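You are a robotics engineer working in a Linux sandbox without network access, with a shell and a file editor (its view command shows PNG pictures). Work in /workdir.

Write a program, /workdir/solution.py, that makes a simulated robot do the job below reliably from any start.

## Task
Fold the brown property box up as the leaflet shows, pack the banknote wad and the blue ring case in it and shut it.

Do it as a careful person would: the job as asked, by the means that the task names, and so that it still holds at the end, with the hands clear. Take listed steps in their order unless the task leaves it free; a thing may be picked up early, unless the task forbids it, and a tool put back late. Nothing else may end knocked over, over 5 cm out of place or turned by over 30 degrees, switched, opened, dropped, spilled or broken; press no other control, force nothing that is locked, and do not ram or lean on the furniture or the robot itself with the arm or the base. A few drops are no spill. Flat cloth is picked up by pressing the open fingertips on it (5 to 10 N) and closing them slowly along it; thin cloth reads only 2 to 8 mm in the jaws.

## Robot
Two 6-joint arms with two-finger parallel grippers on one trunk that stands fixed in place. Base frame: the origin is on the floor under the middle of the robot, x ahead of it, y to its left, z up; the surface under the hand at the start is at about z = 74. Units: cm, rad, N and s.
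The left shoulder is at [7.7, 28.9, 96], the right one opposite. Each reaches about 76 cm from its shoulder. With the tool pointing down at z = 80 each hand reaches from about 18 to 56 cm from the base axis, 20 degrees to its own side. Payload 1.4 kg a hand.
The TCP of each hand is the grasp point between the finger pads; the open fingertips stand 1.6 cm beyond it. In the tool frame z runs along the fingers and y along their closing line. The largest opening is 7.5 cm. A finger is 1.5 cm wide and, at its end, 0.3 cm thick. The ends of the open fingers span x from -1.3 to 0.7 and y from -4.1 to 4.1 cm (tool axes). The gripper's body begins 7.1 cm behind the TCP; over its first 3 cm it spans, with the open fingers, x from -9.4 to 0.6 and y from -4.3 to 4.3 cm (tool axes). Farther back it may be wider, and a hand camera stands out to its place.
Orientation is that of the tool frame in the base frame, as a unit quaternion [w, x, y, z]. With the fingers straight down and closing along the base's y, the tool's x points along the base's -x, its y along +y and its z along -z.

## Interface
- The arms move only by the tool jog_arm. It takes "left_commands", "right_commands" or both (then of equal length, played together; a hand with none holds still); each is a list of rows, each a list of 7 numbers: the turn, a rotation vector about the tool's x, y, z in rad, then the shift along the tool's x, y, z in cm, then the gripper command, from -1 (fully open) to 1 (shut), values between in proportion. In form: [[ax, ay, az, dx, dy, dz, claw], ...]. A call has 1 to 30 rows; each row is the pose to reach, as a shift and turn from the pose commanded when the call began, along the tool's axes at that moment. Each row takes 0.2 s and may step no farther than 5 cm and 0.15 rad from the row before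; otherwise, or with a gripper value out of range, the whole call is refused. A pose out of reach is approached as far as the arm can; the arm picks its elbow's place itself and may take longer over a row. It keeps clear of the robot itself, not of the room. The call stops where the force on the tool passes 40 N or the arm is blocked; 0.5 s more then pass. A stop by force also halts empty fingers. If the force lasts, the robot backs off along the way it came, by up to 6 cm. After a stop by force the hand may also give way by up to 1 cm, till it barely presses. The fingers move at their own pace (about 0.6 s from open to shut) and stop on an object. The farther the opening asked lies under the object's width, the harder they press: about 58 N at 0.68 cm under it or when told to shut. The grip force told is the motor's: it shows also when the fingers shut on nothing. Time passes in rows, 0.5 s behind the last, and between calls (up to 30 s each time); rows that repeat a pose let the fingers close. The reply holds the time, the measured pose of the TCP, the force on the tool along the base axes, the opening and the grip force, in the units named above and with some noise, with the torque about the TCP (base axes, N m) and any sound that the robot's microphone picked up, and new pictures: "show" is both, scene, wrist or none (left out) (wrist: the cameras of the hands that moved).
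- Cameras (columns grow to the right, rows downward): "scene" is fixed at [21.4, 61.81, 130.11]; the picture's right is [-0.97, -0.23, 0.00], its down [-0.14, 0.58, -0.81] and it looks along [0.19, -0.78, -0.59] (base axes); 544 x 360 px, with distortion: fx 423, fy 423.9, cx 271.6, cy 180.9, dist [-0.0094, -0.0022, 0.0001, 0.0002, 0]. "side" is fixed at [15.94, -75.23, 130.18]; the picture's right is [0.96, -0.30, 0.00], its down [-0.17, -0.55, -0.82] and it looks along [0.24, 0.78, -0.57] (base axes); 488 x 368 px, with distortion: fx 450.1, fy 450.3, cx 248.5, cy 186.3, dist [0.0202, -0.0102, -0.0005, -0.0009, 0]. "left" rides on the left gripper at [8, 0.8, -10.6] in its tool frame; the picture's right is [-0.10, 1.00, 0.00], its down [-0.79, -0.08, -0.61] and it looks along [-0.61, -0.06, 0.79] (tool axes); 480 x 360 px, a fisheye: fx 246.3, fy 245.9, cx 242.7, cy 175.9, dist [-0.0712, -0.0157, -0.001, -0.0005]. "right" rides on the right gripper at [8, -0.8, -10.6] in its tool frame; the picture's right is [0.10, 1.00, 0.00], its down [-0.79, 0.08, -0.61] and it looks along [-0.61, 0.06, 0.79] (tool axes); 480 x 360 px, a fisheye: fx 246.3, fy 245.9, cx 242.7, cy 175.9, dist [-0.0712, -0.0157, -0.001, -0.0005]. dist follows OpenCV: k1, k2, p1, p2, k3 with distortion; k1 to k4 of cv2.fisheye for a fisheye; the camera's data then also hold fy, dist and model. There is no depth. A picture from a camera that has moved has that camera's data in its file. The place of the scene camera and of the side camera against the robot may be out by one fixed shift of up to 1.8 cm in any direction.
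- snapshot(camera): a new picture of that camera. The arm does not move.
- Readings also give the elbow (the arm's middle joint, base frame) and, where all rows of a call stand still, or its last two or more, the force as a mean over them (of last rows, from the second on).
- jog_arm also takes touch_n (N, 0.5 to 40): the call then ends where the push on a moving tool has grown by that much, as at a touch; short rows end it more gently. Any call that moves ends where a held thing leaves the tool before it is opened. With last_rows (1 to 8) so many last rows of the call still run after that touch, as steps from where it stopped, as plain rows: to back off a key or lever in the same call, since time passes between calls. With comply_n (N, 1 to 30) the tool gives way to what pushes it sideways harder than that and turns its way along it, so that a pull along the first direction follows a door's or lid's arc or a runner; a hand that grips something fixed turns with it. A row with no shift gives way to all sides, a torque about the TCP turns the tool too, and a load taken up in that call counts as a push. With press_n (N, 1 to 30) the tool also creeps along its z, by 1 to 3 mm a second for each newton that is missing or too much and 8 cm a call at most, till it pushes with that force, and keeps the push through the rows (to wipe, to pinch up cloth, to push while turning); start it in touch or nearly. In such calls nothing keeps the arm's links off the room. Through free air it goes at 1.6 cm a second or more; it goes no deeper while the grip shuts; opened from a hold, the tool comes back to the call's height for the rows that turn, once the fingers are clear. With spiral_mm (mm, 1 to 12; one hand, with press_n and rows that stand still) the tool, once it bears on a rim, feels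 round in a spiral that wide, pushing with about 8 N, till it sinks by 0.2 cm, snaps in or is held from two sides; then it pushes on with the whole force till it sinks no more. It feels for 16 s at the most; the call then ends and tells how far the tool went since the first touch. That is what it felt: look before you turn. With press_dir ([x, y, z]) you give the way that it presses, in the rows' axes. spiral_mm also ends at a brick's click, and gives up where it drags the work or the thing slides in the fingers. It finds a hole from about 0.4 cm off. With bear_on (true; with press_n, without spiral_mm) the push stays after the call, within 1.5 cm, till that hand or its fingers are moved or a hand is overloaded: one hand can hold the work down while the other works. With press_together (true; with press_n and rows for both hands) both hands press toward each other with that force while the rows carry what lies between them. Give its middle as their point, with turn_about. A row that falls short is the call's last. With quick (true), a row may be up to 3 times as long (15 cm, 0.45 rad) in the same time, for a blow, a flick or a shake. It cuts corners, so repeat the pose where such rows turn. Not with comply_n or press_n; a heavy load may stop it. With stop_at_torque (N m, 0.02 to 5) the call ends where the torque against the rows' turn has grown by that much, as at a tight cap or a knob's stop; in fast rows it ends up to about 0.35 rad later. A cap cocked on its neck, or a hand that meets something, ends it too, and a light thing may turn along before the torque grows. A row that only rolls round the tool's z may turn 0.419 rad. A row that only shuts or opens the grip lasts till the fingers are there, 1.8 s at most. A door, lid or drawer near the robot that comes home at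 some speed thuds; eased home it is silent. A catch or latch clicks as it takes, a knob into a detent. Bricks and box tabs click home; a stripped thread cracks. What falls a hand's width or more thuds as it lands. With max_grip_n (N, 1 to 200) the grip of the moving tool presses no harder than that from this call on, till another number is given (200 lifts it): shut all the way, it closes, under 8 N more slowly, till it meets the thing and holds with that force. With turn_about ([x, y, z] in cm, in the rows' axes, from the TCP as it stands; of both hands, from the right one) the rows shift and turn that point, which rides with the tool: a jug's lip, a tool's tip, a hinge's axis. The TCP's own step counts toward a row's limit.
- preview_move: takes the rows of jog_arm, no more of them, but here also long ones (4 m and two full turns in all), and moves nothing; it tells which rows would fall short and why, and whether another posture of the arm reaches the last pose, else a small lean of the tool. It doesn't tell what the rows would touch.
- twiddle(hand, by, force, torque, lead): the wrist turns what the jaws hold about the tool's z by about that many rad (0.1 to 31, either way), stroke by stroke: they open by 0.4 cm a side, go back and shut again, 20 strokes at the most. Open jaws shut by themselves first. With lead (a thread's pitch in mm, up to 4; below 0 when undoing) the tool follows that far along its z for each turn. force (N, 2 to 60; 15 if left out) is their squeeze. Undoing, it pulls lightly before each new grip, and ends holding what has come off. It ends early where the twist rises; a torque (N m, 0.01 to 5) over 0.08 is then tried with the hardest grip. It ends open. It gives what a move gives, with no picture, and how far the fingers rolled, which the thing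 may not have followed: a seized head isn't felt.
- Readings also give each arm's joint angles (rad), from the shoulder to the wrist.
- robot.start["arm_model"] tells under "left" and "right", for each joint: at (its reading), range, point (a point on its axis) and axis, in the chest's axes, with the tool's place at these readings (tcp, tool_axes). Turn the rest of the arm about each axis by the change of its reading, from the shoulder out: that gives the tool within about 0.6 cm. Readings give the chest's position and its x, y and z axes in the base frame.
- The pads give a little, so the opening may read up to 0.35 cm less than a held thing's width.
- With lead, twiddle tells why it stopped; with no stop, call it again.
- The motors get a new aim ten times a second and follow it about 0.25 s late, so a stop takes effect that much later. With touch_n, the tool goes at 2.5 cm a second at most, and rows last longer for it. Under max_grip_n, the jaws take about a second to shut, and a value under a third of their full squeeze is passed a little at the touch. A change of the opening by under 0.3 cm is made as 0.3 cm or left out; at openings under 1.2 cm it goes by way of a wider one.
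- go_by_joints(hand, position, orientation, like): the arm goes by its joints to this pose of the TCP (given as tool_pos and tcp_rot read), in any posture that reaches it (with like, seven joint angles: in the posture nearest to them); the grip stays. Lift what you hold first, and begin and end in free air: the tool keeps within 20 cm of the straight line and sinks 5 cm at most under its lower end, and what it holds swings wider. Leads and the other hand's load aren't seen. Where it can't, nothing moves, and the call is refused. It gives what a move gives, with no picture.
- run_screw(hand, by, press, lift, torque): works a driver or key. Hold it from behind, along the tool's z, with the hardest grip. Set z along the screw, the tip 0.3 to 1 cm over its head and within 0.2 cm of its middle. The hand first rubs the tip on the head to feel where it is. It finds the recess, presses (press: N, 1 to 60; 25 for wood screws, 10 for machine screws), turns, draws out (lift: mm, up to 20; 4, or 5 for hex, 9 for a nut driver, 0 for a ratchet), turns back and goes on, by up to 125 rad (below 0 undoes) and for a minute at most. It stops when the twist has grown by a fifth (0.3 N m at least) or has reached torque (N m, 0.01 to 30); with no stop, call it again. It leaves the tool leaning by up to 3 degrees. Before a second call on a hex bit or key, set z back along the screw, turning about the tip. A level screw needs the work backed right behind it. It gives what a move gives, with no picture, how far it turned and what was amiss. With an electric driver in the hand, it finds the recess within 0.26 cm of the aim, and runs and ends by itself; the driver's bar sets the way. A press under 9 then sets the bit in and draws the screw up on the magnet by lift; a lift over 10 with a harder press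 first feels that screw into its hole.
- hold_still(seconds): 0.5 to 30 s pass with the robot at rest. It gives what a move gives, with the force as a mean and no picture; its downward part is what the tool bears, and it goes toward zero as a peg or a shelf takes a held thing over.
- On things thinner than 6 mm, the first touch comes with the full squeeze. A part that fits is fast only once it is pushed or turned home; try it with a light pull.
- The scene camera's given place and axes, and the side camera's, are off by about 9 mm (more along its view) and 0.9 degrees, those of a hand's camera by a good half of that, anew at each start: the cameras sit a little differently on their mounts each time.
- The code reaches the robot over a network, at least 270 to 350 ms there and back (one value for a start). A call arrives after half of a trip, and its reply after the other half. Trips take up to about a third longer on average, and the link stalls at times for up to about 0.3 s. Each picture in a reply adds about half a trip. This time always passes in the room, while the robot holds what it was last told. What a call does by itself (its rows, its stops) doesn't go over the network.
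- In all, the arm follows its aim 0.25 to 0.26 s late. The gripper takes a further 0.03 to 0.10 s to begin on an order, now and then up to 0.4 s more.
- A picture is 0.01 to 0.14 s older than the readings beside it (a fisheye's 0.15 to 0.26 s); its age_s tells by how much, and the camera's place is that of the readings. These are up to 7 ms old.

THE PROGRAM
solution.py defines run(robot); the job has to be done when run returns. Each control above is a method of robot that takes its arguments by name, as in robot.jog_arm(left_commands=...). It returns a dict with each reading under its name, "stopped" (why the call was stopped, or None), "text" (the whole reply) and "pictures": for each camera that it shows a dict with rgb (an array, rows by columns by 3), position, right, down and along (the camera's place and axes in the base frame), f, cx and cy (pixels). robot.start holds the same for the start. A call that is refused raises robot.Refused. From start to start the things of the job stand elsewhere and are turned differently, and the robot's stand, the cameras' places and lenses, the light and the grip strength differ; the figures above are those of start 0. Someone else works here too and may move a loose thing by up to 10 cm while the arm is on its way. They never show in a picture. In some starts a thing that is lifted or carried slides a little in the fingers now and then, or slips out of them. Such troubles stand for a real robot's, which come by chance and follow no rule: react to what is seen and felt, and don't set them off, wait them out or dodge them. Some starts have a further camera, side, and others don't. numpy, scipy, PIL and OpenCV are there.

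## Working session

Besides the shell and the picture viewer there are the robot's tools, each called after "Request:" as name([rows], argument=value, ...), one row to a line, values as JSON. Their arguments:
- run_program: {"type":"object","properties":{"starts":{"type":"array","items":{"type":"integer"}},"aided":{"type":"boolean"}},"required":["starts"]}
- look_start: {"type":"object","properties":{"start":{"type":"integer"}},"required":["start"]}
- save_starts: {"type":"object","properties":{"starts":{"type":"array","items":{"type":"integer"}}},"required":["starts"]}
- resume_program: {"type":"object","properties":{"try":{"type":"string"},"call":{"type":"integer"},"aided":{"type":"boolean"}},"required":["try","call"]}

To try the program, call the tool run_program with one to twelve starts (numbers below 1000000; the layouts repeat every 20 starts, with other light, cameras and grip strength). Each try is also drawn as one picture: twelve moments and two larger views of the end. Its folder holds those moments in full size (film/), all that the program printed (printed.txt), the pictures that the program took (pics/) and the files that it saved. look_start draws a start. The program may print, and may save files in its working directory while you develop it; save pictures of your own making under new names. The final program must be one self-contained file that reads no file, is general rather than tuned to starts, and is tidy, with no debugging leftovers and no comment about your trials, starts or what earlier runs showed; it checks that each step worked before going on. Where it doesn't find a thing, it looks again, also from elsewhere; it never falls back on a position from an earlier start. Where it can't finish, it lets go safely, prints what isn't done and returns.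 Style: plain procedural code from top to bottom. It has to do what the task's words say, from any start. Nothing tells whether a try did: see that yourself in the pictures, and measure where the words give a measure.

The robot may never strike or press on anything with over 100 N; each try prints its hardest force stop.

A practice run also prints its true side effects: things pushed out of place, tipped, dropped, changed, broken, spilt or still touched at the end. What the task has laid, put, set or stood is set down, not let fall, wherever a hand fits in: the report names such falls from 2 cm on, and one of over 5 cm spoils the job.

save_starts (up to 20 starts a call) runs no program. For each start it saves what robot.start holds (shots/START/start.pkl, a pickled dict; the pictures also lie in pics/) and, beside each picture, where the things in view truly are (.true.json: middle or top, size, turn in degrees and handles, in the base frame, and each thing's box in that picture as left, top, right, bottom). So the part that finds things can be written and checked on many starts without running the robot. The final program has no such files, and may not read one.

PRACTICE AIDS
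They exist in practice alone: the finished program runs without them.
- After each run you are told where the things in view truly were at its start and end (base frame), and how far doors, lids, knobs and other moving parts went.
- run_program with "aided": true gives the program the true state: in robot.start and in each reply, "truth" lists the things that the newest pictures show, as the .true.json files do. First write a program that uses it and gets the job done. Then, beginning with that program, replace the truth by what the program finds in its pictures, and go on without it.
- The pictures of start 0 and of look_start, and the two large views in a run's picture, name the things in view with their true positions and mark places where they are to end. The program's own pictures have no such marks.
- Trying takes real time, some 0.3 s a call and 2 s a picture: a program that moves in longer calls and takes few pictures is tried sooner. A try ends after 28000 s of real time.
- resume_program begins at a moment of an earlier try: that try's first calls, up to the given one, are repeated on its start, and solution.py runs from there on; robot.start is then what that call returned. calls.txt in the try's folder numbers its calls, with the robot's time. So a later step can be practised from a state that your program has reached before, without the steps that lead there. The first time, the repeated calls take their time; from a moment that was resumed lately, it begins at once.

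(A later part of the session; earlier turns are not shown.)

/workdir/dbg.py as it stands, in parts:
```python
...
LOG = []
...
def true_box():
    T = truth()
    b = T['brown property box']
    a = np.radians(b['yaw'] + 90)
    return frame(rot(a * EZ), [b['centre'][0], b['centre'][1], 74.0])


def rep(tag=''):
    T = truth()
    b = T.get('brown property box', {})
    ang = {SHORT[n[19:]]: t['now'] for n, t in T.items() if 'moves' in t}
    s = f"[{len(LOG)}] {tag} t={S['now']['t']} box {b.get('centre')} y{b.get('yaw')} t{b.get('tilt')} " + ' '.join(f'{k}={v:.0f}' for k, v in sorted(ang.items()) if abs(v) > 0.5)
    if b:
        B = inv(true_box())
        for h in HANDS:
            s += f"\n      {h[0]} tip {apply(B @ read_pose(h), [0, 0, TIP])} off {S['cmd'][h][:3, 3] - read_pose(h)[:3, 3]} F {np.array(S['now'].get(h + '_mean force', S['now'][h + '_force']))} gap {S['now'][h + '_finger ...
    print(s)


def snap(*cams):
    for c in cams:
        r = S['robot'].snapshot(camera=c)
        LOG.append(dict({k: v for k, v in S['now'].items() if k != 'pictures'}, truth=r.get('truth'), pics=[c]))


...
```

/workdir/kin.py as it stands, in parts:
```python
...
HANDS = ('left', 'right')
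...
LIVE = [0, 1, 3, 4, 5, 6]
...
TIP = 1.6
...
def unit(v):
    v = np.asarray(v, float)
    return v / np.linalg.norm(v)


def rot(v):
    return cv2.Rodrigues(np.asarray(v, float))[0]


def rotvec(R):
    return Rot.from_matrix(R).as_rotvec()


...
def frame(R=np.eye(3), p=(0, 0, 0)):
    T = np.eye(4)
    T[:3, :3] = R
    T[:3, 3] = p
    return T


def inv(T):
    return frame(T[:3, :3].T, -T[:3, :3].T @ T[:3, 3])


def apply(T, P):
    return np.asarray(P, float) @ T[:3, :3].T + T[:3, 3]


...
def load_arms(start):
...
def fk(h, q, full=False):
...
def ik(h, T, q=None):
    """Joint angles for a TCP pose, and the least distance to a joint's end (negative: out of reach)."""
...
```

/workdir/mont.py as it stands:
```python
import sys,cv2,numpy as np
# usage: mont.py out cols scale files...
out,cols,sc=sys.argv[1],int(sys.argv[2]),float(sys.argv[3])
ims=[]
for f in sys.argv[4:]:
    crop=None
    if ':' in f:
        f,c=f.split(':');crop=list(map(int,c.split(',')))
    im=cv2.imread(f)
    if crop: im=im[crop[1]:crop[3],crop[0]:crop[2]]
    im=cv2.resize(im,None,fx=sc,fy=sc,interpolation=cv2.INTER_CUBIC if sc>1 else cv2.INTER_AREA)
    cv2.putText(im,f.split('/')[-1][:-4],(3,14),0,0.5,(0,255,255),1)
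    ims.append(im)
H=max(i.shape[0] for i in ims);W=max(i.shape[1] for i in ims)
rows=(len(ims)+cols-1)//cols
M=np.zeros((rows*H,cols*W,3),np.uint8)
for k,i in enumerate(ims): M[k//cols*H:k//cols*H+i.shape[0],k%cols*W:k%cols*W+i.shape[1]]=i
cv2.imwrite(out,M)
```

Request:
run_program(starts=[1,13,6], aided=true)

```text
start 1: the program ran to its end; ended at 230 s after 87 calls; force stops 0; side effects: none; picture: runs/004_start1/film.png
truly, at the start (base frame, cm): brown property box middle [38.3, 1.5, 74.1], turned -107.0 degrees; banknote wad middle [44.1, 24.2, 74.9], turned -63.0 degrees; brown property box inside top [38.7, 1.4, 74.2], turned -107.0 degrees; blue ring case middle [49.2, -31.3, 75.2], turned 62.0 degrees; brown property box right wall top middle [34.2, -11.7, 74.1], turned to -0.0 degrees (shut 90.0, open 0.0); brown property box right inner wall middle [33.4, -14.3, 74.1], turned to -0.0 degrees (shut 90.0, open 0.0); brown property box right outer wall middle [35.0, -9.1, 74.1], turned to -0.0 degrees (shut 90.0, open 0.0); brown property box right front ear middle [28.4, -6.3, 74.1], turned to -0.0 degrees (shut 90.0, open 0.0); brown property box right back ear middle [42.1, -10.6, 74.1], turned to 0.0 degrees (shut 90.0, open 0.0); brown property box front wall middle [31.4, 3.7, 74.1], turned to 0.0 degrees (shut 90.0, open 0.0); brown property box back wall middle [45.4, -0.7, 74.1], turned to -0.0 degrees (shut 90.0, open 0.0); brown property box right lid wing middle [49.5, -12.1, 74.1], turned to 0.0 degrees (shut 90.0, open 0.0); brown property box lid middle [52.3, -2.9, 74.1], turned to -0.0 degrees (shut 90.0, open 0.0); brown property box left front ear middle [34.6, 13.6, 74.1], turned to -0.0 degrees (shut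 90.0, open 0.0); brown property box left outer wall middle [41.7, 12.1, 74.1], turned to -0.0 degrees (shut 90.0, open 0.0); brown property box left back ear middle [48.3, 9.3, 74.1], turned to 0.0 degrees (shut 90.0, open 0.0)
truly, at the end (base frame, cm): brown property box middle [38.3, 1.5, 74.1], turned -107.0 degrees; banknote wad middle [44.1, 24.2, 74.9], turned -63.0 degrees; brown property box inside top [38.7, 1.4, 74.2], turned -107.0 degrees; blue ring case middle [49.2, -31.3, 75.2], turned 62.0 degrees; brown property box right inner wall middle [33.4, -14.3, 74.1], turned to -0.0 degrees (shut 90.0, open 0.0); brown property box left front ear middle [34.6, 13.6, 74.1], turned to -0.0 degrees (shut 90.0, open 0.0); brown property box left inner wall middle [43.3, 17.2, 74.1], turned to -0.0 degrees (shut 90.0, open 0.0); brown property box right wall top middle [34.2, -11.7, 74.1], turned to -0.0 degrees (shut 90.0, open 0.0); brown property box left wall top middle [42.5, 14.7, 74.1], turned to -0.0 degrees (shut 90.0, open 0.0); brown property box left outer wall middle [41.7, 12.1, 74.1], turned to -0.0 degrees (shut 90.0, open 0.0); brown property box right outer wall middle [35.0, -9.1, 74.1], turned to -0.0 degrees (shut 90.0, open 0.0); brown property box right back ear middle [42.1, -10.6, 74.1], turned to 0.0 degrees (shut 90.0, open 0.0); brown property box right front ear middle [28.4, -6.3, 74.1], turned to -0.0 degrees (shut 90.0, open 0.0); brown property box right lid wing middle [49.5, -12.1, 74.1], turned to 0.0 degrees (shut 90.0, open 0.0); brown property box front wall middle [31.4, 3.7, 74.1], turned to 0.0 degrees (shut 90.0, open 0.0); brown property box left back ear middle [48.3, 9.3, 74.1], turned to 0.0 degrees (shut 90.0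, open 0.0)
truly, parts that move: brown property box right wall top turns from 90 (shut) to 0 (open) degrees: -0 at the start, -0 to -0 on the way, -0 at the end; brown property box right inner wall turns from 90 (shut) to 0 (open) degrees: -0 at the start, -0 to -0 on the way, -0 at the end; brown property box right outer wall turns from 90 (shut) to 0 (open) degrees: -0 at the start, -0 to -0 on the way, -0 at the end; brown property box right front ear turns from 90 (shut) to 0 (open) degrees: -0 at the start, -0 to -0 on the way, -0 at the end; brown property box right back ear turns from 90 (shut) to 0 (open) degrees: 0 at the start, 0 to 0 on the way, 0 at the end; brown property box front wall turns from 90 (shut) to 0 (open) degrees: 0 at the start, 0 to 0 on the way, 0 at the end; brown property box back wall turns from 90 (shut) to 0 (open) degrees: -0 at the start, -0 to -0 on the way, -0 at the end; brown property box right lid wing turns from 90 (shut) to 0 (open) degrees: 0 at the start, 0 to 0 on the way, 0 at the end

start 13: the program ran to its end; ended at 233 s after 87 calls; force stops 0; side effects: none; picture: runs/004_start13/film.png
truly, at the start (base frame, cm): brown property box middle [31.1, -2.1, 74.1], turned -105.0 degrees; banknote wad middle [44.8, 27.8, 74.9], turned 92.0 degrees; brown property box inside top [31.5, -2.2, 74.2], turned -105.0 degrees; blue ring case middle [43.9, -28.7, 75.2], turned 85.0 degrees; brown property box right back ear middle [35.4, -14.0, 74.1], turned to 0.0 degrees (shut 90.0, open 0.0); brown property box right lid wing middle [42.9, -15.1, 74.1], turned to 0.0 degrees (shut 90.0, open 0.0); brown property box right inner wall middle [26.9, -18.0, 74.1], turned to -0.0 degrees (shut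 90.0, open 0.0); brown property box right wall top middle [27.6, -15.5, 74.1], turned to -0.0 degrees (shut 90.0, open 0.0); brown property box right outer wall middle [28.3, -12.8, 74.1], turned to -0.0 degrees (shut 90.0, open 0.0); brown property box left front ear middle [26.8, 9.8, 74.1], turned to -0.0 degrees (shut 90.0, open 0.0); brown property box left outer wall middle [33.9, 8.7, 74.1], turned to -0.0 degrees (shut 90.0, open 0.0); brown property box left wall top middle [34.6, 11.3, 74.1], turned to -0.0 degrees (shut 90.0, open 0.0); brown property box back wall middle [38.2, -3.9, 74.1], turned to -0.0 degrees (shut 90.0, open 0.0); brown property box lid middle [45.2, -5.8, 74.1], turned to -0.0 degrees (shut 90.0, open 0.0); brown property box front wall middle [24.0, -0.2, 74.1], turned to 0.0 degrees (shut 90.0, open 0.0); brown property box left inner wall middle [35.3, 13.9, 74.1], turned to -0.0 degrees (shut 90.0, open 0.0)
truly, at the end (base frame, cm): brown property box middle [31.1, -2.1, 74.1], turned -105.0 degrees; banknote wad middle [44.8, 27.8, 74.9], turned 92.0 degrees; brown property box inside top [31.5, -2.2, 74.2], turned -105.0 degrees; blue ring case middle [43.9, -28.7, 75.2], turned 85.0 degrees; brown property box right inner wall middle [26.9, -18.0, 74.1], turned to -0.0 degrees (shut 90.0, open 0.0); brown property box right wall top middle [27.6, -15.5, 74.1], turned to -0.0 degrees (shut 90.0, open 0.0); brown property box left inner wall middle [35.3, 13.9, 74.1], turned to -0.0 degrees (shut 90.0, open 0.0); brown property box right back ear middle [35.4, -14.0, 74.1], turned to 0.0 degrees (shut 90.0, open 0.0); brown property box right outer wall middle [28.3, -12.8, 74.1], turned to -0.0 degrees (shut 90.0, open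 0.0); brown property box left wall top middle [34.6, 11.3, 74.1], turned to -0.0 degrees (shut 90.0, open 0.0); brown property box right lid wing middle [42.9, -15.1, 74.1], turned to 0.0 degrees (shut 90.0, open 0.0); brown property box left front ear middle [26.8, 9.8, 74.1], turned to -0.0 degrees (shut 90.0, open 0.0); brown property box right front ear middle [21.5, -10.3, 74.1], turned to -0.0 degrees (shut 90.0, open 0.0); brown property box left outer wall middle [33.9, 8.7, 74.1], turned to -0.0 degrees (shut 90.0, open 0.0); brown property box left back ear middle [40.7, 6.2, 74.1], turned to 0.0 degrees (shut 90.0, open 0.0); brown property box back wall middle [38.2, -3.9, 74.1], turned to -0.0 degrees (shut 90.0, open 0.0)
truly, parts that move: brown property box right back ear turns from 90 (shut) to 0 (open) degrees: 0 at the start, 0 to 0 on the way, 0 at the end; brown property box right lid wing turns from 90 (shut) to 0 (open) degrees: 0 at the start, 0 to 0 on the way, 0 at the end; brown property box right inner wall turns from 90 (shut) to 0 (open) degrees: -0 at the start, -0 to -0 on the way, -0 at the end; brown property box right wall top turns from 90 (shut) to 0 (open) degrees: -0 at the start, -0 to -0 on the way, -0 at the end; brown property box right outer wall turns from 90 (shut) to 0 (open) degrees: -0 at the start, -0 to -0 on the way, -0 at the end; brown property box left front ear turns from 90 (shut) to 0 (open) degrees: -0 at the start, -0 to -0 on the way, -0 at the end; brown property box left outer wall turns from 90 (shut) to 0 (open) degrees: -0 at the start, -0 to -0 on the way, -0 at the end; brown property box left wall top turns from 90 (shut) to 0 (open) degrees: -0 at the start, -0 to -0 on the way, -0 at the end

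start 6: the program ran to its end; ended at 229 s after 87 calls; force stops 0; side effects: none; picture: runs/004_start6/film.png
truly, at the start (base frame, cm): brown property box middle [31.5, -1.3, 74.1], turned -116.0 degrees; banknote wad middle [45.6, 31.3, 74.9], turned -92.0 degrees; brown property box inside top [31.8, -1.5, 74.2], turned -116.0 degrees; blue ring case middle [44.6, -25.8, 75.2], turned 112.0 degrees; brown property box right lid wing middle [40.5, -16.4, 74.1], turned to 0.0 degrees (shut 90.0, open 0.0); brown property box right inner wall middle [24.2, -16.1, 74.1], turned to -0.0 degrees (shut 90.0, open 0.0); brown property box left inner wall middle [38.7, 13.5, 74.1], turned to -0.0 degrees (shut 90.0, open 0.0); brown property box left front ear middle [29.6, 11.2, 74.1], turned to -0.0 degrees (shut 90.0, open 0.0); brown property box right back ear middle [33.3, -13.8, 74.1], turned to 0.0 degrees (shut 90.0, open 0.0); brown property box left wall top middle [37.6, 11.1, 74.1], turned to -0.0 degrees (shut 90.0, open 0.0); brown property box right wall top middle [25.4, -13.7, 74.1], turned to -0.0 degrees (shut 90.0, open 0.0)
truly, at the end (base frame, cm): brown property box middle [31.5, -1.3, 74.1], turned -116.0 degrees; banknote wad middle [45.6, 31.3, 74.9], turned -92.0 degrees; brown property box inside top [31.8, -1.5, 74.2], turned -116.0 degrees; blue ring case middle [44.6, -25.8, 75.2], turned 112.0 degrees; brown property box right inner wall middle [24.2, -16.1, 74.1], turned to -0.0 degrees (shut 90.0, open 0.0); brown property box right lid wing middle [40.5, -16.4, 74.1], turned to 0.0 degrees (shut 90.0, open 0.0); brown property box right back ear middle [33.3, -13.8, 74.1], turned to 0.0 degrees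 (shut 90.0, open 0.0); brown property box right wall top middle [25.4, -13.7, 74.1], turned to -0.0 degrees (shut 90.0, open 0.0); brown property box left inner wall middle [38.7, 13.5, 74.1], turned to -0.0 degrees (shut 90.0, open 0.0); brown property box right outer wall middle [26.6, -11.3, 74.1], turned to -0.0 degrees (shut 90.0, open 0.0); brown property box left front ear middle [29.6, 11.2, 74.1], turned to -0.0 degrees (shut 90.0, open 0.0); brown property box left wall top middle [37.6, 11.1, 74.1], turned to -0.0 degrees (shut 90.0, open 0.0); brown property box left outer wall middle [36.4, 8.7, 74.1], turned to -0.0 degrees (shut 90.0, open 0.0); brown property box right front ear middle [20.4, -7.5, 74.1], turned to -0.0 degrees (shut 90.0, open 0.0); brown property box lid middle [44.6, -7.7, 74.1], turned to -0.0 degrees (shut 90.0, open 0.0); brown property box back wall middle [38.1, -4.6, 74.1], turned to -0.0 degrees (shut 90.0, open 0.0)
truly, parts that move: brown property box right lid wing turns from 90 (shut) to 0 (open) degrees: 0 at the start, 0 to 0 on the way, 0 at the end; brown property box right inner wall turns from 90 (shut) to 0 (open) degrees: -0 at the start, -0 to -0 on the way, -0 at the end; brown property box left inner wall turns from 90 (shut) to 0 (open) degrees: -0 at the start, -0 to -0 on the way, -0 at the end; brown property box left front ear turns from 90 (shut) to 0 (open) degrees: -0 at the start, -0 to -0 on the way, -0 at the end; brown property box right back ear turns from 90 (shut) to 0 (open) degrees: 0 at the start, 0 to 0 on the way, 0 at the end; brown property box left wall top turns from 90 (shut) to 0 (open) degrees: -0 at the start, -0 to -0 on the way, -0 at the end; brown property box right wall top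 turns from 90 (shut) to 0 (open) degrees: -0 at the start, -0 to -0 on the way, -0 at the end; brown property box right outer wall turns from 90 (shut) to 0 (open) degrees: -0 at the start, -0 to -0 on the way, -0 at the end
```

```bash
cd /workdir; python3 - <<'E'
from kin import *
import pickle
d=pickle.load(open('/workdir/shots/0/start.pkl','rb'));load_arms(d)
np.set_printoptions(precision=1,suppress=True,linewidth=200)
for s in (1,13,6):
  L=pickle.load(open(f'runs/004_start{s}/log.pkl','rb'))
  for h in HANDS:
    E=[];D=[];Q=[];prev=None
    for r in L:
        if h not in r.get('cmd',{}): continue
        q=np.array(r[h+'_joint angles'])[LIVE]
        qc,_=ik(h,r['cmd'][h],q)
        if prev is not None: E.append(qc-q);D.append(q-prev);Q.append(q)
        prev=q
    E=np.array(E)*1000;D=np.array(D)*1000
    out=[]
    for j in range(6):
        p=E[D[:,j]>5,j];m=E[D[:,j]<-5,j]
        out.append(f'{p.mean():5.1f}({p.std():.1f})/{m.mean():5.1f}({m.std():.1f})')
    print(s,h[0],' '.join(out))
E
grep -h '>>' runs/004*/printed.txt | cut -c1-200 | head -5
python3 mont.py v/a.png 4 0.8 $(ls runs/004_start1/pics/*left.png | sed -n '2,5p') $(ls runs/004_start13/pics/*right.png | sed -n '2,5p')  $(ls runs/004_start6/pics/*left.png | sed -n '8,11p')
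```

```text
1 l   3.1(1.8)/ -4.4(1.7)  16.5(5.3)/-14.3(8.7)   3.6(8.8)/-17.8(7.6)   8.0(8.6)/ -4.2(6.6)   7.7(3.7)/ -7.4(3.0)   6.0(2.5)/ -6.9(2.4)
1 r   3.3(1.5)/ -4.2(1.8)  13.2(7.9)/-10.4(7.8)   2.6(5.6)/-12.1(9.8)   8.1(9.4)/ -4.1(7.5)   6.4(2.9)/-11.6(2.0)   5.1(3.0)/ -9.0(2.6)
13 l   3.5(2.6)/ -3.2(1.7)  13.8(6.6)/-13.7(6.0)   5.3(5.6)/-14.2(5.0)   7.6(4.8)/ -5.9(5.1)   5.4(4.6)/-10.6(3.6)   6.6(5.1)/ -8.6(3.0)
13 r   4.4(1.9)/ -3.6(2.6)  13.6(4.3)/-11.5(7.4)   3.6(7.8)/-13.4(4.6)   8.8(3.5)/ -5.6(5.7)   5.6(2.3)/ -9.8(3.9)   7.8(4.1)/ -5.5(3.3)
6 l   3.6(2.8)/ -6.0(1.9)  12.1(3.8)/-13.6(10.3)   6.4(6.2)/ -9.1(8.4)   7.1(5.7)/ -6.5(6.0)   6.7(4.3)/ -9.1(2.6)   6.1(4.0)/ -7.9(2.4)
6 r   4.5(1.9)/ -6.0(1.7)  14.5(3.3)/-10.0(6.0)   4.1(5.2)/-14.2(3.5)   8.7(4.6)/ -5.4(5.7)   7.8(2.5)/ -9.2(3.6)   5.6(3.2)/ -6.4(4.2)
```

View /workdir/v/a.png

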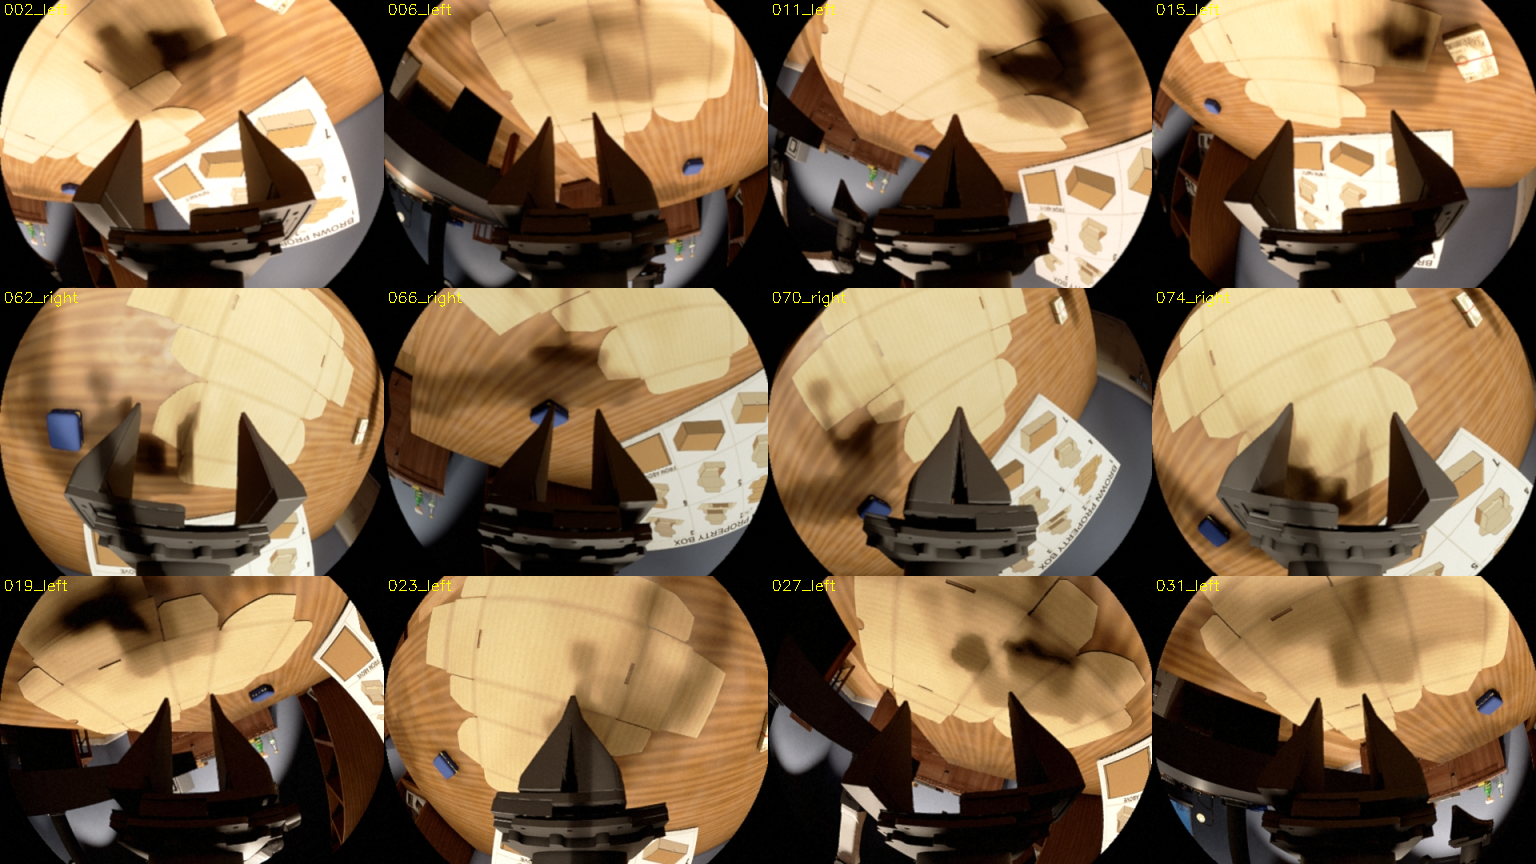

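```bash
cd /workdir
cat > mot.py <<'E'


STIFF = np.array([80.0, 75.0, 80.0, 10.0, 11.0, 10.0])
DRAG = np.array([4.0, 12.0, 8.0, 6.0, 8.0, 6.5]) / 1000
SAG = np.array([-0.5, 1.0, -4.5, 1.3, -1.3, -0.5]) / 1000
S = dict(robot=None, now=None, cmd={}, want={}, way={}, heard=[])


def read_pose(h, reply=None):
    r = reply or S['now']
    w, x, y, z = r[h + '_tcp_rot']
    return frame(Rot.from_quat([x, y, z, w]).as_matrix(), r[h + '_tool_pos'])


def joints(h):
    return np.array(S['now'][h + '_joint angles'])[LIVE]


def resync(h, gap):
    T = S['cmd'][h] = read_pose(h)
    S['want'][h] = at(apply(T, [0, 0, TIP]), T[:3, :3], gap)
    S['way'][h] = np.zeros(6)


def begin(robot):
    S.update(robot=robot, now=robot.start)
    if 'arm_model' in robot.start:
        load_arms(robot.start)
    for h in HANDS:
        resync(h, robot.start[h + '_finger_gap'])


def aim(z, x):
    z = unit(z)
    x = unit(np.asarray(x, float) - z * (z @ np.asarray(x, float)))
    return np.column_stack([x, np.cross(z, x), z])


def at(p, R, gap=0.0, push=(0, 0, 0)):
    return np.array(p, float), R, float(gap), np.array(push, float)


def mix(a, b, s):
    return (a[0] + s * (b[0] - a[0]), a[1] @ rot(s * rotvec(a[1].T @ b[1])), a[2] + s * (b[2] - a[2]), a[3] + s * (b[3] - a[3]))


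def tcp(p, R):
    return frame(R, np.asarray(p, float) - TIP * R[:, 2])


def commands(h, path):
    """The poses to command so that the soft, rubbing joints follow the path and push as it asks."""
    q, _ = ik(h, tcp(*S['want'][h][:2]), joints(h))
    way = S['way'][h]
    out = []
    for p, R, gap, push in path:
        q2, room = ik(h, tcp(p, R), q)
        if room < 0: print('   !! unreachable', h, p, q2, room)
        way = np.clip(way + (q2 - q) / 0.002, -1, 1)
        q = q2
        J = fk(h, q, True)[1]
        torque = J.T @ np.r_[push, np.cross(TIP * R[:, 2], push)] / 100
        out.append((fk(h, q + way * DRAG + SAG + torque / STIFF), gap))
    S['way'][h] = way
    return out


def play(paths, **kw):
    n = len(next(iter(paths.values())))
    plans = {h: commands(h, path) for h, path in paths.items()}
    for i in range(0, n, 30):
        args = {}
        for h, plan in plans.items():
            back = inv(S['cmd'][h])
            rows = []
            for T, gap in plan[i:i + 30]:
                D = back @ T
                rows.append([float(v) for v in (*rotvec(D[:3, :3]), *D[:3, 3], np.clip(1 - gap / 3.75, -1, 1))])
            args[h + '_commands'] = rows
        r = S['robot'].jog_arm(**args, **{k: v for k, v in kw.items() if k != 'show' or i + 30 >= n})
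        S['now'] = r
        LOG.append(dict({k: v for k, v in r.items() if k != 'pictures'}, cmd={h: p[min(n, i + 30) - 1][0] for h, p in plans.items()}, pics=list(r.get('pictures', {}))))
        extra = [l for l in r['text'].split('\n') if not l.startswith(('t:', 'left_', 'right_', 'chest', 'stops so far', 'left joints', 'right joints'))]
        if extra: print('   >>', extra)
        short = r['stopped'] or 'out of reach' in r['text']
        for h in paths:
            k = min(n, i + 30) - 1
            S['cmd'][h], S['want'][h] = plans[h][k][0], paths[h][k]
            if short:
                resync(h, paths[h][k][2])
        if short:
            return False
    return True


def go(step=2.0, rest=1, show=None, **ways):
    """ways: hand -> list of (tip point, rotation, opening, push), walked together."""
    kw = {k: ways.pop(k) for k in list(ways) if k not in HANDS}
    if show: kw['show'] = show
    paths = {h: [] for h in ways}
    last = {h: S['want'][h] for h in ways}
    for k in range(len(next(iter(ways.values())))):
        goal = {h: at(*w[k]) for h, w in ways.items()}
        n = 1
        for h in ways:
            a, b = last[h], goal[h]
            n = max(n, int(np.ceil(max(np.linalg.norm(b[0] - a[0]) / step, np.linalg.norm(rotvec(a[1].T @ b[1])) / min(0.1, step * 0.15) + np.linalg.norm(b[3] - a[3]) / 3))))
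        for h in ways:
            paths[h] += [mix(last[h], goal[h], i / n) for i in range(1, n + 1)]
        last = goal
    for h in ways:
        paths[h] += [last[h]] * rest
    return play(paths, **kw)
E
sed -i "s/off {S\['cmd'\]\[h\]\[:3, 3\] - read_pose(h)\[:3, 3\]}/err {B[:3, :3] @ (apply(read_pose(h), [0, 0, TIP]) - S['want'][h][0])}/; s/        for h in HANDS:/        for h in (LOG[-1].get('cmd', HANDS) if LOG else HANDS):/" dbg.py
cat > e3.py <<'E'


def main(robot):
    B = true_box(); RB = B[:3, :3]
    W = lambda *p: apply(B, p)
    RL = RB @ aim([0, -1, -0.8], [-1, 0, 0]); RR = RB @ aim([0.2, 0.4, -1], [-1, 0, 0])
    go(left=[(W(-2.5, 21, 6), RL, 0)], right=[(W(0, -3, 6), RR, 0)], rest=2); rep('above')
    go(left=[(W(-2.5, 21, 0.3), RL, 0), (W(-2.5, 21, 0.3), RL, 0, (0, 0, -2))], right=[(W(0, -3, 0.4), RR, 0), (W(0, -3, 0.4), RR, 0, (0, 0, -12))], step=1); rep('down')
    go(left=[(W(-2.5, 18.8, 0.3), RL, 0, RB @ (0, -1, -2)), (W(-2.5, 18.8, 0.3), RL, 0, RB @ (0, -3, -2))], step=0.3); rep('edge')
    for a in (5, 10, 20, 30, 45, 60):
        c, s = np.cos(np.radians(a)), np.sin(np.radians(a))
        go(left=[(W(-2.5, 13.8 + 5 * c, 0.3 + 5 * s), RL, 0, RB @ (0, -2 * c, -2 * s) * (a < 40))], step=0.3); rep(f'a {a}')
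    snap('left')
    for v, z in ((15, 3), (12, 2.5), (16, 1.5), (21, 1), (10, 3), (16, 1.5), (8, 3), (16, 1.5), (6.5, 2.5), (16, 1.5), (22, 1.5)):
        go(left=[(W(-2.5, v, z), RL, 0)], step=0.5, show='wrist' if v in (8, 22) else None); rep(f'v {v} z {z}')
    for i in range(2):
        S['now'] = robot.hold_still(seconds=10); rep()
E
cat kin.py mot.py dbg.py e3.py > solution.py
```

```text
(no output)
```

Request:
run_program(starts=[0], aided=true)

```text
start 0: the program ran to its end; ended at 84 s after 23 calls; force stops 0; side effects: property box is still touched; picture: runs/005_start0/film.png
truly, at the start (base frame, cm): brown property box middle [30.4, -4.3, 74.1], turned -96.0 degrees; banknote wad middle [39.2, 22.2, 74.9], turned 134.0 degrees; brown property box inside top [30.8, -4.4, 74.2], turned -96.0 degrees; blue ring case middle [37.3, -38.3, 75.2], turned 83.0 degrees; brown property box left wall top middle [31.9, 9.4, 74.1], turned to -0.0 degrees (shut 90.0, open 0.0); brown property box left inner wall middle [32.2, 12.0, 74.1], turned to -0.0 degrees (shut 90.0, open 0.0); brown property box left outer wall middle [31.6, 6.7, 74.1], turned to -0.0 degrees (shut 90.0, open 0.0); brown property box left front ear middle [24.4, 6.8, 74.1], turned to -0.0 degrees (shut 90.0, open 0.0); brown property box left back ear middle [38.7, 5.2, 74.1], turned to 0.0 degrees (shut 90.0, open 0.0); brown property box right inner wall middle [28.5, -20.7, 74.1], turned to -0.0 degrees (shut 90.0, open 0.0); brown property box right wall top middle [28.8, -18.1, 74.1], turned to -0.0 degrees (shut 90.0, open 0.0); brown property box left lid wing middle [46.1, 3.5, 74.1], turned to 0.0 degrees (shut 90.0, open 0.0); brown property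 box front wall middle [23.1, -3.5, 74.1], turned to 0.0 degrees (shut 90.0, open 0.0); brown property box right back ear middle [36.3, -15.5, 74.1], turned to 0.0 degrees (shut 90.0, open 0.0); brown property box right outer wall middle [29.1, -15.4, 74.1], turned to -0.0 degrees (shut 90.0, open 0.0); brown property box back wall middle [37.7, -5.2, 74.1], turned to -0.0 degrees (shut 90.0, open 0.0)
truly, at the end (base frame, cm): brown property box middle [30.4, -4.3, 74.1], turned -96.0 degrees; banknote wad middle [39.2, 22.2, 74.9], turned 134.0 degrees; brown property box inside top [30.8, -4.4, 74.2], turned -96.0 degrees; blue ring case middle [37.3, -38.3, 75.2], turned 83.0 degrees; brown property box right outer wall middle [29.1, -15.3, 74.1], turned to 0.0 degrees (shut 90.0, open 0.0); brown property box left inner wall middle [32.2, 12.1, 74.1], turned to -0.0 degrees (shut 90.0, open 0.0); brown property box front wall middle [23.1, -3.5, 74.1], turned to 0.0 degrees (shut 90.0, open 0.0); brown property box back wall middle [37.7, -5.1, 74.1], turned to -0.0 degrees (shut 90.0, open 0.0); brown property box right front ear middle [22.1, -13.9, 74.1], turned to 0.0 degrees (shut 90.0, open 0.0); brown property box right wall top middle [28.8, -18.1, 74.1], turned to -0.0 degrees (shut 90.0, open 0.0); brown property box right back ear middle [36.4, -15.4, 74.1], turned to 0.0 degrees (shut 90.0, open 0.0); brown property box left wall top middle [31.9, 9.4, 74.1], turned to -0.0 degrees (shut 90.0, open 0.0); brown property box right inner wall middle [28.6, -20.7, 74.1], turned to 0.0 degrees (shut 90.0, open 0.0); brown property box left outer wall middle [31.6, 6.7, 74.1], turned to 0.0 degrees (shut 90.0, open 0.0); brown property box left front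 ear middle [24.4, 6.8, 74.1], turned to 0.0 degrees (shut 90.0, open 0.0); brown property box lid middle [44.9, -5.9, 74.1], turned to 0.0 degrees (shut 90.0, open 0.0)
truly, parts that move: brown property box left wall top turns from 90 (shut) to 0 (open) degrees: -0 at the start, -0 to -0 on the way, -0 at the end; brown property box left inner wall turns from 90 (shut) to 0 (open) degrees: -0 at the start, -0 to -0 on the way, -0 at the end; brown property box left outer wall turns from 90 (shut) to 0 (open) degrees: -0 at the start, -0 to -0 on the way, 0 at the end; brown property box left front ear turns from 90 (shut) to 0 (open) degrees: -0 at the start, -0 to -0 on the way, 0 at the end; brown property box left back ear turns from 90 (shut) to 0 (open) degrees: 0 at the start, 0 to 0 on the way, 0 at the end; brown property box right inner wall turns from 90 (shut) to 0 (open) degrees: -0 at the start, -0 to -0 on the way, 0 at the end; brown property box right wall top turns from 90 (shut) to 0 (open) degrees: -0 at the start, -0 to -0 on the way, -0 at the end; brown property box left lid wing turns from 90 (shut) to 0 (open) degrees: 0 at the start, 0 to 0 on the way, 0 at the end
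-96.0 t0 
      l tip [-1.97 16.23  0.8 ] err [ 0.53  0.23 -0.7 ] F [-2.7 -1.   1.6] gap 0.0
[21] v 22 z 1.5 t=61.9 box [30.4, -4.3, 74.1] y-96.0 t0 
      l tip [-1.97 22.27  0.84] err [ 0.53  0.27 -0.66] F [-2.4 -2.   1.1] gap 0.0
[21]  t=72.8 box [30.4, -4.3, 74.1] y-96.0 t0 
      l tip [-1.96 22.26  0.84] err [ 0.54  0.26 -0.66] F [-2.63 -1.9   1.91] gap 0.0
[21]  t=83.6 box [30.4, -4.3, 74.1] y-96.0 t0 
      l tip [-1.96 22.27  0.84] err [ 0.54  0.27 -0.66] F [-2.53 -1.93  1.83] gap 0.0
```

```bash
cd /workdir; cat > last.sh <<'E'
#!/bin/bash
D=$(ls -d /workdir/runs/* | tail -1); ln -sfn $D /workdir/L; echo $D; grep -v '^$' $D/printed.txt | cut -c1-${1:-220}
E
chmod +x last.sh; ./last.sh
```

```text
/workdir/runs/005_start0
[1] above t=3.5 box [30.4, -4.3, 74.1] y-96.0 t0 
      l tip [-2.48 21.05  5.94] err [ 0.02  0.05 -0.06] F [-4.22 -1.78  1.33] gap 0.0
      r tip [ 0.01 -3.15  5.96] err [ 0.01 -0.15 -0.04] F [ 0.4  -0.91  2.8 ] gap 0.0
   >> ["right hand out of reach, approached as far as the arm can: row 8 (row 8: the arm would meet the robot's body; short by 1.2 cm and 0.035 rad)"]
[2] down t=6.0 box [30.4, -4.3, 74.1] y-96.0 t0 
      l tip [-2.46 21.    0.41] err [0. 0. 0.] F [-2.2  0.5  6.1] gap 0.0
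      r tip [-0.16 -3.18  0.33] err [0. 0. 0.] F [-0.3 -0.7  7.7] gap 0.0
[3] edge t=8.8 box [30.4, -4.3, 74.1] y-96.0 t0 
      l tip [-2.01 18.95  0.39] err [0.49 0.15 0.09] F [0.4 3.2 3.2] gap 0.0
[4] a 5 t=10.2 box [30.4, -4.3, 74.1] y-96.0 t0 
      l tip [-2.14 18.81  0.39] err [ 0.36  0.03 -0.34] F [ 3.3  3.4 -0.8] gap 0.0
[5] a 10 t=11.7 box [30.4, -4.3, 74.1] y-96.0 t0 
      l tip [-2.37 18.72  0.57] err [ 0.13 -0.01 -0.59] F [ 2.4  2.1 -3.4] gap 0.0
[6] a 20 t=13.3 box [30.4, -4.3, 74.1] y-96.0 t0 
      l tip [-2.35 18.38  1.4 ] err [ 0.15 -0.12 -0.61] F [ 2.7  1.2 -3.4] gap 0.0
[7] a 30 t=15.0 box [30.4, -4.3, 74.1] y-96.0 t0 
      l tip [-2.33 18.1   2.22] err [ 0.17 -0.03 -0.58] F [ 2.8  0.3 -3.4] gap 0.0
[8] a 45 t=17.0 box [30.4, -4.3, 74.1] y-96.0 t0 
      l tip [-2.09 17.36  3.31] err [ 0.41  0.03 -0.52] F [ 2.6  0.8 -2.3] gap 0.0
[9] a 60 t=19.0 box [30.4, -4.3, 74.1] y-96.0 t0 
      l tip [-2.24 16.37  4.12] err [ 0.26  0.07 -0.51] F [ 3.5  2.6 -1.6] gap 0.0
[11] v 15 z 3 t=21.5 box [30.4, -4.3, 74.1] y-96.0 t0 
      l tip [-2.21 15.18  2.36] err [ 0.29  0.18 -0.64] F [0.5 0.3 1.6] gap 0.0
[12] v 12 z 2.5 t=23.9 box [30.4, -4.3, 74.1] y-96.0 t0 
      l tip [-2.17 12.12  1.86] err [ 0.33  0.12 -0.64] F [0.7 1.  1.9] gap 0.0
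[13] v 16 z 1.5 t=26.7 box [30.4, -4.3, 74.1] y-96.0 t0 
      l tip [-2.02 16.26  0.82] err [ 0.48  0.26 -0.68] F [-2.7 -1.1  1.5] gap 0.0
[14] v 21 z 1 t=30.0 box [30.4, -4.3, 74.1] y-96.0 t0 
      l tip [-1.9  21.24  0.47] err [ 0.6   0.24 -0.53] F [-2.5 -1.6  2.5] gap 0.0
[15] v 10 z 3 t=35.7 box [30.4, -4.3, 74.1] y-96.0 t0 
      l tip [-2.34 10.21  2.35] err [ 0.16  0.21 -0.65] F [ 1.4  0.2 -1.6] gap 0.0
[16] v 16 z 1.5 t=39.3 box [30.4, -4.3, 74.1] y-96.0 t0 
      l tip [-2.   16.19  0.81] err [ 0.5   0.19 -0.69] F [-3.5 -2.   1.3] gap 0.0
[17] v 8 z 3 t=43.8 box [30.4, -4.3, 74.1] y-96.0 t0 
      l tip [-2.33  8.15  2.37] err [ 0.17  0.15 -0.63] F [-0.6  1.  -0.7] gap 0.0
[18] v 16 z 1.5 t=48.4 box [30.4, -4.3, 74.1] y-96.0 t0 
      l tip [-2.02 16.24  0.78] err [ 0.48  0.24 -0.72] F [-2.9 -0.8  2.2] gap 0.0
[19] v 6.5 z 2.5 t=53.4 box [30.4, -4.3, 74.1] y-96.0 t0 
      l tip [-2.08  6.65  1.98] err [ 0.42  0.15 -0.52] F [-1.8  1.4  1.3] gap 0.0
[20] v 16 z 1.5 t=58.4 box [30.4, -4.3, 74.1] y-96.0 t0 
      l tip [-1.97 16.23  0.8 ] err [ 0.53  0.23 -0.7 ] F [-2.7 -1.   1.6] gap 0.0
[21] v 22 z 1.5 t=61.9 box [30.4, -4.3, 74.1] y-96.0 t0 
      l tip [-1.97 22.27  0.84] err [ 0.53  0.27 -0.66] F [-2.4 -2.   1.1] gap 0.0
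[21]  t=72.8 box [30.4, -4.3, 74.1] y-96.0 t0 
      l tip [-1.96 22.26  0.84] err [ 0.54  0.26 -0.66] F [-2.63 -1.9   1.91] gap 0.0
[21]  t=83.6 box [30.4, -4.3, 74.1] y-96.0 t0 
      l tip [-1.96 22.27  0.84] err [ 0.54  0.27 -0.66] F [-2.53 -1.93  1.83] gap 0.0
```

```bash
cd /workdir; sed -i "s/print('.' \* 0 + '\\\\n' \* 2000)/print(' ' * 3000 + '.')/" dbg.py; cat > e3.py <<'E'


def main(robot):
    B = true_box(); RB = B[:3, :3]
    W = lambda *p: apply(B, p)
    RR = RB @ aim([0, 1, -0.8], [-1, 0, 0]); RL = RB @ aim([0.0, -0.5, -1], [-1, 0, 0])
    go(right=[(W(-2.5, -21, 6), RR, 0)], left=[(W(0, 5, 6), RL, 0)], rest=2); rep('above')
    go(right=[(W(-2.5, -21, 0.3), RR, 0), (W(-2.5, -21, 0.3), RR, 0, (0, 0, -3))], left=[(W(0, 5, 0.4), RL, 0), (W(0, 5, 0.4), RL, 0, (0, 0, -12))], step=1); rep('down')
    go(right=[(W(-2.5, -18.7, 0.3), RR, 0, RB @ (0, 2, -3))], step=0.3); rep('edge')
    go(right=[(W(-2.5, -18.7, 0.3), RR, 0, RB @ (0, 6, -3))], step=0.3, show='wrist'); rep('edge')
    p = apply(inv(B) @ read_pose('right'), [0, 0, TIP])
    for a in (5, 10, 20, 30, 45, 60):
        c, s = np.cos(np.radians(a)), np.sin(np.radians(a))
        go(right=[(W(p[0], p[1] + 5 - 5 * c, p[2] + 5 * s), RR, 0, RB @ (0, 3 * c, -3 * s) * (a < 40))], step=0.3, show='wrist' if a == 20 else None); rep(f'a {a}')
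    snap('right')
    for v, z in ((15, 3), (12, 2.5), (16, 1.5), (21, 1), (10, 3), (16, 1.5), (8, 3), (16, 1.5), (6.5, 2.5), (16, 1.5), (22, 1.5)):
        go(right=[(W(-2.5, -v, z), RR, 0)], step=0.5, show='wrist' if v in (8, 22) else None); rep(f'v {v} z {z}')
    for i in range(2):
        S['now'] = robot.hold_still(seconds=10); rep()
E
cat kin.py mot.py dbg.py e3.py > solution.py
```

```text
(no output)
```

Request:
run_program(starts=[1], aided=true)

```text
start 1: the program ran to its end; ended at 89 s after 24 calls; force stops 1, the hardest at 40 N; side effects: none; picture: runs/006_start1/film.png
truly, at the start (base frame, cm): brown property box middle [38.3, 1.5, 74.1], turned -107.0 degrees; banknote wad middle [44.1, 24.2, 74.9], turned -63.0 degrees; brown property box inside top [38.7, 1.4, 74.2], turned -107.0 degrees; blue ring case middle [49.2, -31.3, 75.2], turned 62.0 degrees; brown property box right wall top middle [34.2, -11.7, 74.1], turned to -0.0 degrees (shut 90.0, open 0.0); brown property box right inner wall middle [33.4, -14.3, 74.1], turned to -0.0 degrees (shut 90.0, open 0.0); brown property box right outer wall middle [35.0, -9.1, 74.1], turned to -0.0 degrees (shut 90.0, open 0.0); brown property box right front ear middle [28.4, -6.3, 74.1], turned to -0.0 degrees (shut 90.0, open 0.0); brown property box right back ear middle [42.1, -10.6, 74.1], turned to 0.0 degrees (shut 90.0, open 0.0); brown property box front wall middle [31.4, 3.7, 74.1], turned to 0.0 degrees (shut 90.0, open 0.0); brown property box back wall middle [45.4, -0.7, 74.1], turned to -0.0 degrees (shut 90.0, open 0.0); brown property box right lid wing middle [49.5, -12.1, 74.1], turned to 0.0 degrees (shut 90.0, open 0.0); brown property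 box lid middle [52.3, -2.9, 74.1], turned to -0.0 degrees (shut 90.0, open 0.0); brown property box left front ear middle [34.6, 13.6, 74.1], turned to -0.0 degrees (shut 90.0, open 0.0); brown property box left outer wall middle [41.7, 12.1, 74.1], turned to -0.0 degrees (shut 90.0, open 0.0); brown property box left back ear middle [48.3, 9.3, 74.1], turned to 0.0 degrees (shut 90.0, open 0.0)
truly, at the end (base frame, cm): brown property box middle [38.4, 1.9, 74.1], turned -108.0 degrees; banknote wad middle [44.2, 24.4, 74.9], turned -64.0 degrees; brown property box inside top [38.8, 1.7, 74.2], turned -108.0 degrees; blue ring case middle [49.2, -31.3, 75.2], turned 62.0 degrees; brown property box left outer wall middle [41.8, 12.4, 74.1], turned to 0.0 degrees (shut 90.0, open 0.0); brown property box right inner wall middle [33.3, -13.8, 74.1], turned to -0.0 degrees (shut 90.0, open 0.0); brown property box left wall top middle [42.7, 15.0, 74.1], turned to -0.0 degrees (shut 90.0, open 0.0); brown property box left front ear middle [34.8, 14.0, 74.1], turned to 0.0 degrees (shut 90.0, open 0.0); brown property box front wall middle [31.5, 4.1, 74.1], turned to 0.0 degrees (shut 90.0, open 0.0); brown property box left back ear middle [48.5, 9.6, 74.1], turned to 0.0 degrees (shut 90.0, open 0.0); brown property box back wall middle [45.4, -0.4, 74.1], turned to -0.0 degrees (shut 90.0, open 0.0); brown property box right wall top middle [34.2, -11.3, 74.1], turned to 0.0 degrees (shut 90.0, open 0.0); brown property box left inner wall middle [43.5, 17.6, 74.1], turned to -0.0 degrees (shut 90.0, open 0.0); brown property box right outer wall middle [35.0, -8.7, 74.1], turned to -0.0 degrees (shut 90.0, open 0.0); brown property box right front ear middle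 [28.4, -5.8, 74.1], turned to -0.0 degrees (shut 90.0, open 0.0); brown property box left lid wing middle [55.4, 6.4, 74.1], turned to 0.0 degrees (shut 90.0, open 0.0)
truly, parts that move: brown property box right wall top turns from 90 (shut) to 0 (open) degrees: -0 at the start, -0 to -0 on the way, 0 at the end; brown property box right inner wall turns from 90 (shut) to 0 (open) degrees: -0 at the start, -0 to -0 on the way, -0 at the end; brown property box right outer wall turns from 90 (shut) to 0 (open) degrees: -0 at the start, -0 to -0 on the way, -0 at the end; brown property box right front ear turns from 90 (shut) to 0 (open) degrees: -0 at the start, -0 to -0 on the way, -0 at the end; brown property box right back ear turns from 90 (shut) to 0 (open) degrees: 0 at the start, 0 to 0 on the way, 0 at the end; brown property box front wall turns from 90 (shut) to 0 (open) degrees: 0 at the start, 0 to 0 on the way, 0 at the end; brown property box back wall turns from 90 (shut) to 0 (open) degrees: -0 at the start, -0 to -0 on the way, -0 at the end; brown property box right lid wing turns from 90 (shut) to 0 (open) degrees: 0 at the start, 0 to 0 on the way, 0 at the end
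                                                                                                                                                                                                                                                                                                                                                                                                                                                                                                                                                                                                                                                                                                                                                                                                                                                                                                                                                                                                                                                                                                                                                                                                                                                                                                                                                                                                                                                                                                                                                                                                                                                                                                                                                                                                                                                                                                                                                                                                                                                                                                                                                                                                                                                                                                                                                                                                                                                                                                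                                                                                                  .
```

```bash
cd /workdir; ./last.sh
```

```text
/workdir/runs/006_start1
[1] above t=6.0 box [38.3, 1.5, 74.1] y-107.0 t0 
      r tip [ -2.59 -21.13   5.86] err [-0.09 -0.13 -0.14] F [-0.17  0.64  2.26] gap 0.0
      l tip [0.03 4.92 6.05] err [ 0.03 -0.08  0.05] F [-5.27  2.14  0.52] gap 0.0
[2] down t=9.1 box [38.3, 1.5, 74.1] y-107.0 t0 
      r tip [ -2.36 -21.07   0.33] err [ 0.14 -0.07  0.03] F [-0.2 -2.8  6.4] gap 0.0
      l tip [-0.11  5.    0.02] err [-0.11  0.   -0.38] F [ 4.8  0.9 13.7] gap 0.0
   >> ['stopped in row 8 (right hand): the force on the tool passed its limit at 40 N (the readings are from after the stop); the commanded pose is now the measured one']
[3] edge t=11.4 box [38.3, 1.4, 74.1] y-107.0 t0 
      r tip [ -2.33 -19.98   0.73] err [0. 0. 0.] F [-1.2  0.6  0.3] gap 0.0
[4] edge t=13.4 box [38.3, 1.4, 74.1] y-107.0 t0 
      r tip [ -2.12 -18.89   0.49] err [ 0.41 -0.29  0.19] F [-4.5 -6.5  5.8] gap 0.0
[5] a 5 t=15.2 box [38.5, 2.0, 74.1] y-108.0 t0 
      r tip [ -1.52 -19.25   0.92] err [ 0.28  0.29 -0.01] F [-0.8  1.5 -2.5] gap 0.0
[6] a 10 t=16.6 box [38.5, 2.0, 74.1] y-108.0 t0 
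      r tip [ -1.53 -19.12   1.42] err [0.27 0.36 0.06] F [ 1.5 -0.2 -3.8] gap 0.0
[7] a 20 t=18.2 box [38.5, 2.0, 74.1] y-108.0 t0 
      r tip [ -1.83 -19.09   1.98] err [-0.03  0.16 -0.22] F [ 1.  -0.7 -2.8] gap 0.0
[8] a 30 t=20.0 box [38.5, 2.0, 74.1] y-108.0 t0 
      r tip [ -1.8  -18.78   2.66] err [ 0.01  0.11 -0.33] F [ 2.7 -0.6 -2.6] gap 0.0
[9] a 45 t=22.0 box [38.5, 2.0, 74.1] y-108.0 t0 
      r tip [ -1.95 -18.28   3.62] err [-0.12 -0.19 -0.4 ] F [ 1.  -1.  -4.3] gap 0.0
[10] a 60 t=24.1 box [38.5, 2.0, 74.1] y-108.0 t0 
      r tip [ -1.61 -17.13   4.49] err [ 0.24 -0.07 -0.33] F [ 0.9 -1.1 -3.4] gap 0.0
[12] v 15 z 3 t=26.5 box [38.5, 2.0, 74.1] y-108.0 t0 
      r tip [ -2.44 -15.91   2.47] err [-0.16 -0.33 -0.53] F [ 0.6 -0.3  1.8] gap 0.0
[13] v 12 z 2.5 t=28.9 box [38.5, 2.0, 74.1] y-108.0 t0 
      r tip [ -2.21 -12.77   1.97] err [ 0.12 -0.19 -0.53] F [-1.6 -1.8  2.1] gap 0.0
[14] v 16 z 1.5 t=31.8 box [38.5, 2.0, 74.1] y-108.0 t0 
      r tip [ -2.24 -16.8    0.89] err [ 0.01 -0.22 -0.61] F [0.  0.7 1.9] gap 0.0
[15] v 21 z 1 t=35.0 box [38.4, 1.9, 74.1] y-108.0 t0 
      r tip [ -2.04 -21.72   0.46] err [ 0.06 -0.27 -0.54] F [-0.8  1.8  1.2] gap 0.0
[16] v 10 z 3 t=40.7 box [38.4, 1.9, 74.1] y-108.0 t0 
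      r tip [ -2.16 -10.53   2.6 ] err [ 0.14 -0.07 -0.4 ] F [-2.2 -1.7  2.6] gap 0.0
[17] v 16 z 1.5 t=44.3 box [38.4, 1.9, 74.1] y-108.0 t0 
      r tip [ -2.2  -16.74   0.89] err [-0.01 -0.29 -0.61] F [ 0.9  0.7 -0.2] gap 0.0
[18] v 8 z 3 t=48.8 box [38.4, 1.9, 74.1] y-108.0 t0 
      r tip [-2.22 -8.58  2.34] err [ 0.11 -0.12 -0.66] F [-2.  -2.   3.6] gap 0.0
[19] v 16 z 1.5 t=53.4 box [38.4, 1.9, 74.1] y-108.0 t0 
      r tip [ -2.11 -16.67   0.93] err [ 0.08 -0.21 -0.57] F [-0.3  0.8  2.5] gap 0.0
[20] v 6.5 z 2.5 t=58.4 box [38.4, 1.9, 74.1] y-108.0 t0 
      r tip [-2.26 -7.08  1.9 ] err [ 0.1  -0.12 -0.6 ] F [-2.9 -2.2  2.5] gap 0.0
[21] v 16 z 1.5 t=63.5 box [38.4, 1.9, 74.1] y-108.0 t0 
      r tip [ -2.15 -16.7    0.98] err [ 0.04 -0.25 -0.52] F [ 1.1  0.7 -2.4] gap 0.0
[22] v 22 z 1.5 t=66.9 box [38.4, 1.9, 74.1] y-108.0 t0 
      r tip [ -1.96 -22.67   1.1 ] err [ 0.13 -0.22 -0.4 ] F [ 0.1  1.7 -2.2] gap 0.0
[22]  t=77.8 box [38.4, 1.9, 74.1] y-108.0 t0 
      r tip [ -1.96 -22.67   1.1 ] err [ 0.13 -0.22 -0.4 ] F [-0.3   1.36 -2.61] gap 0.0
[22]  t=88.7 box [38.4, 1.9, 74.1] y-108.0 t0 
      r tip [ -1.96 -22.67   1.1 ] err [ 0.13 -0.22 -0.4 ] F [-0.24  1.38 -2.62] gap 0.0
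                                                                                                                                                                                                                            
```

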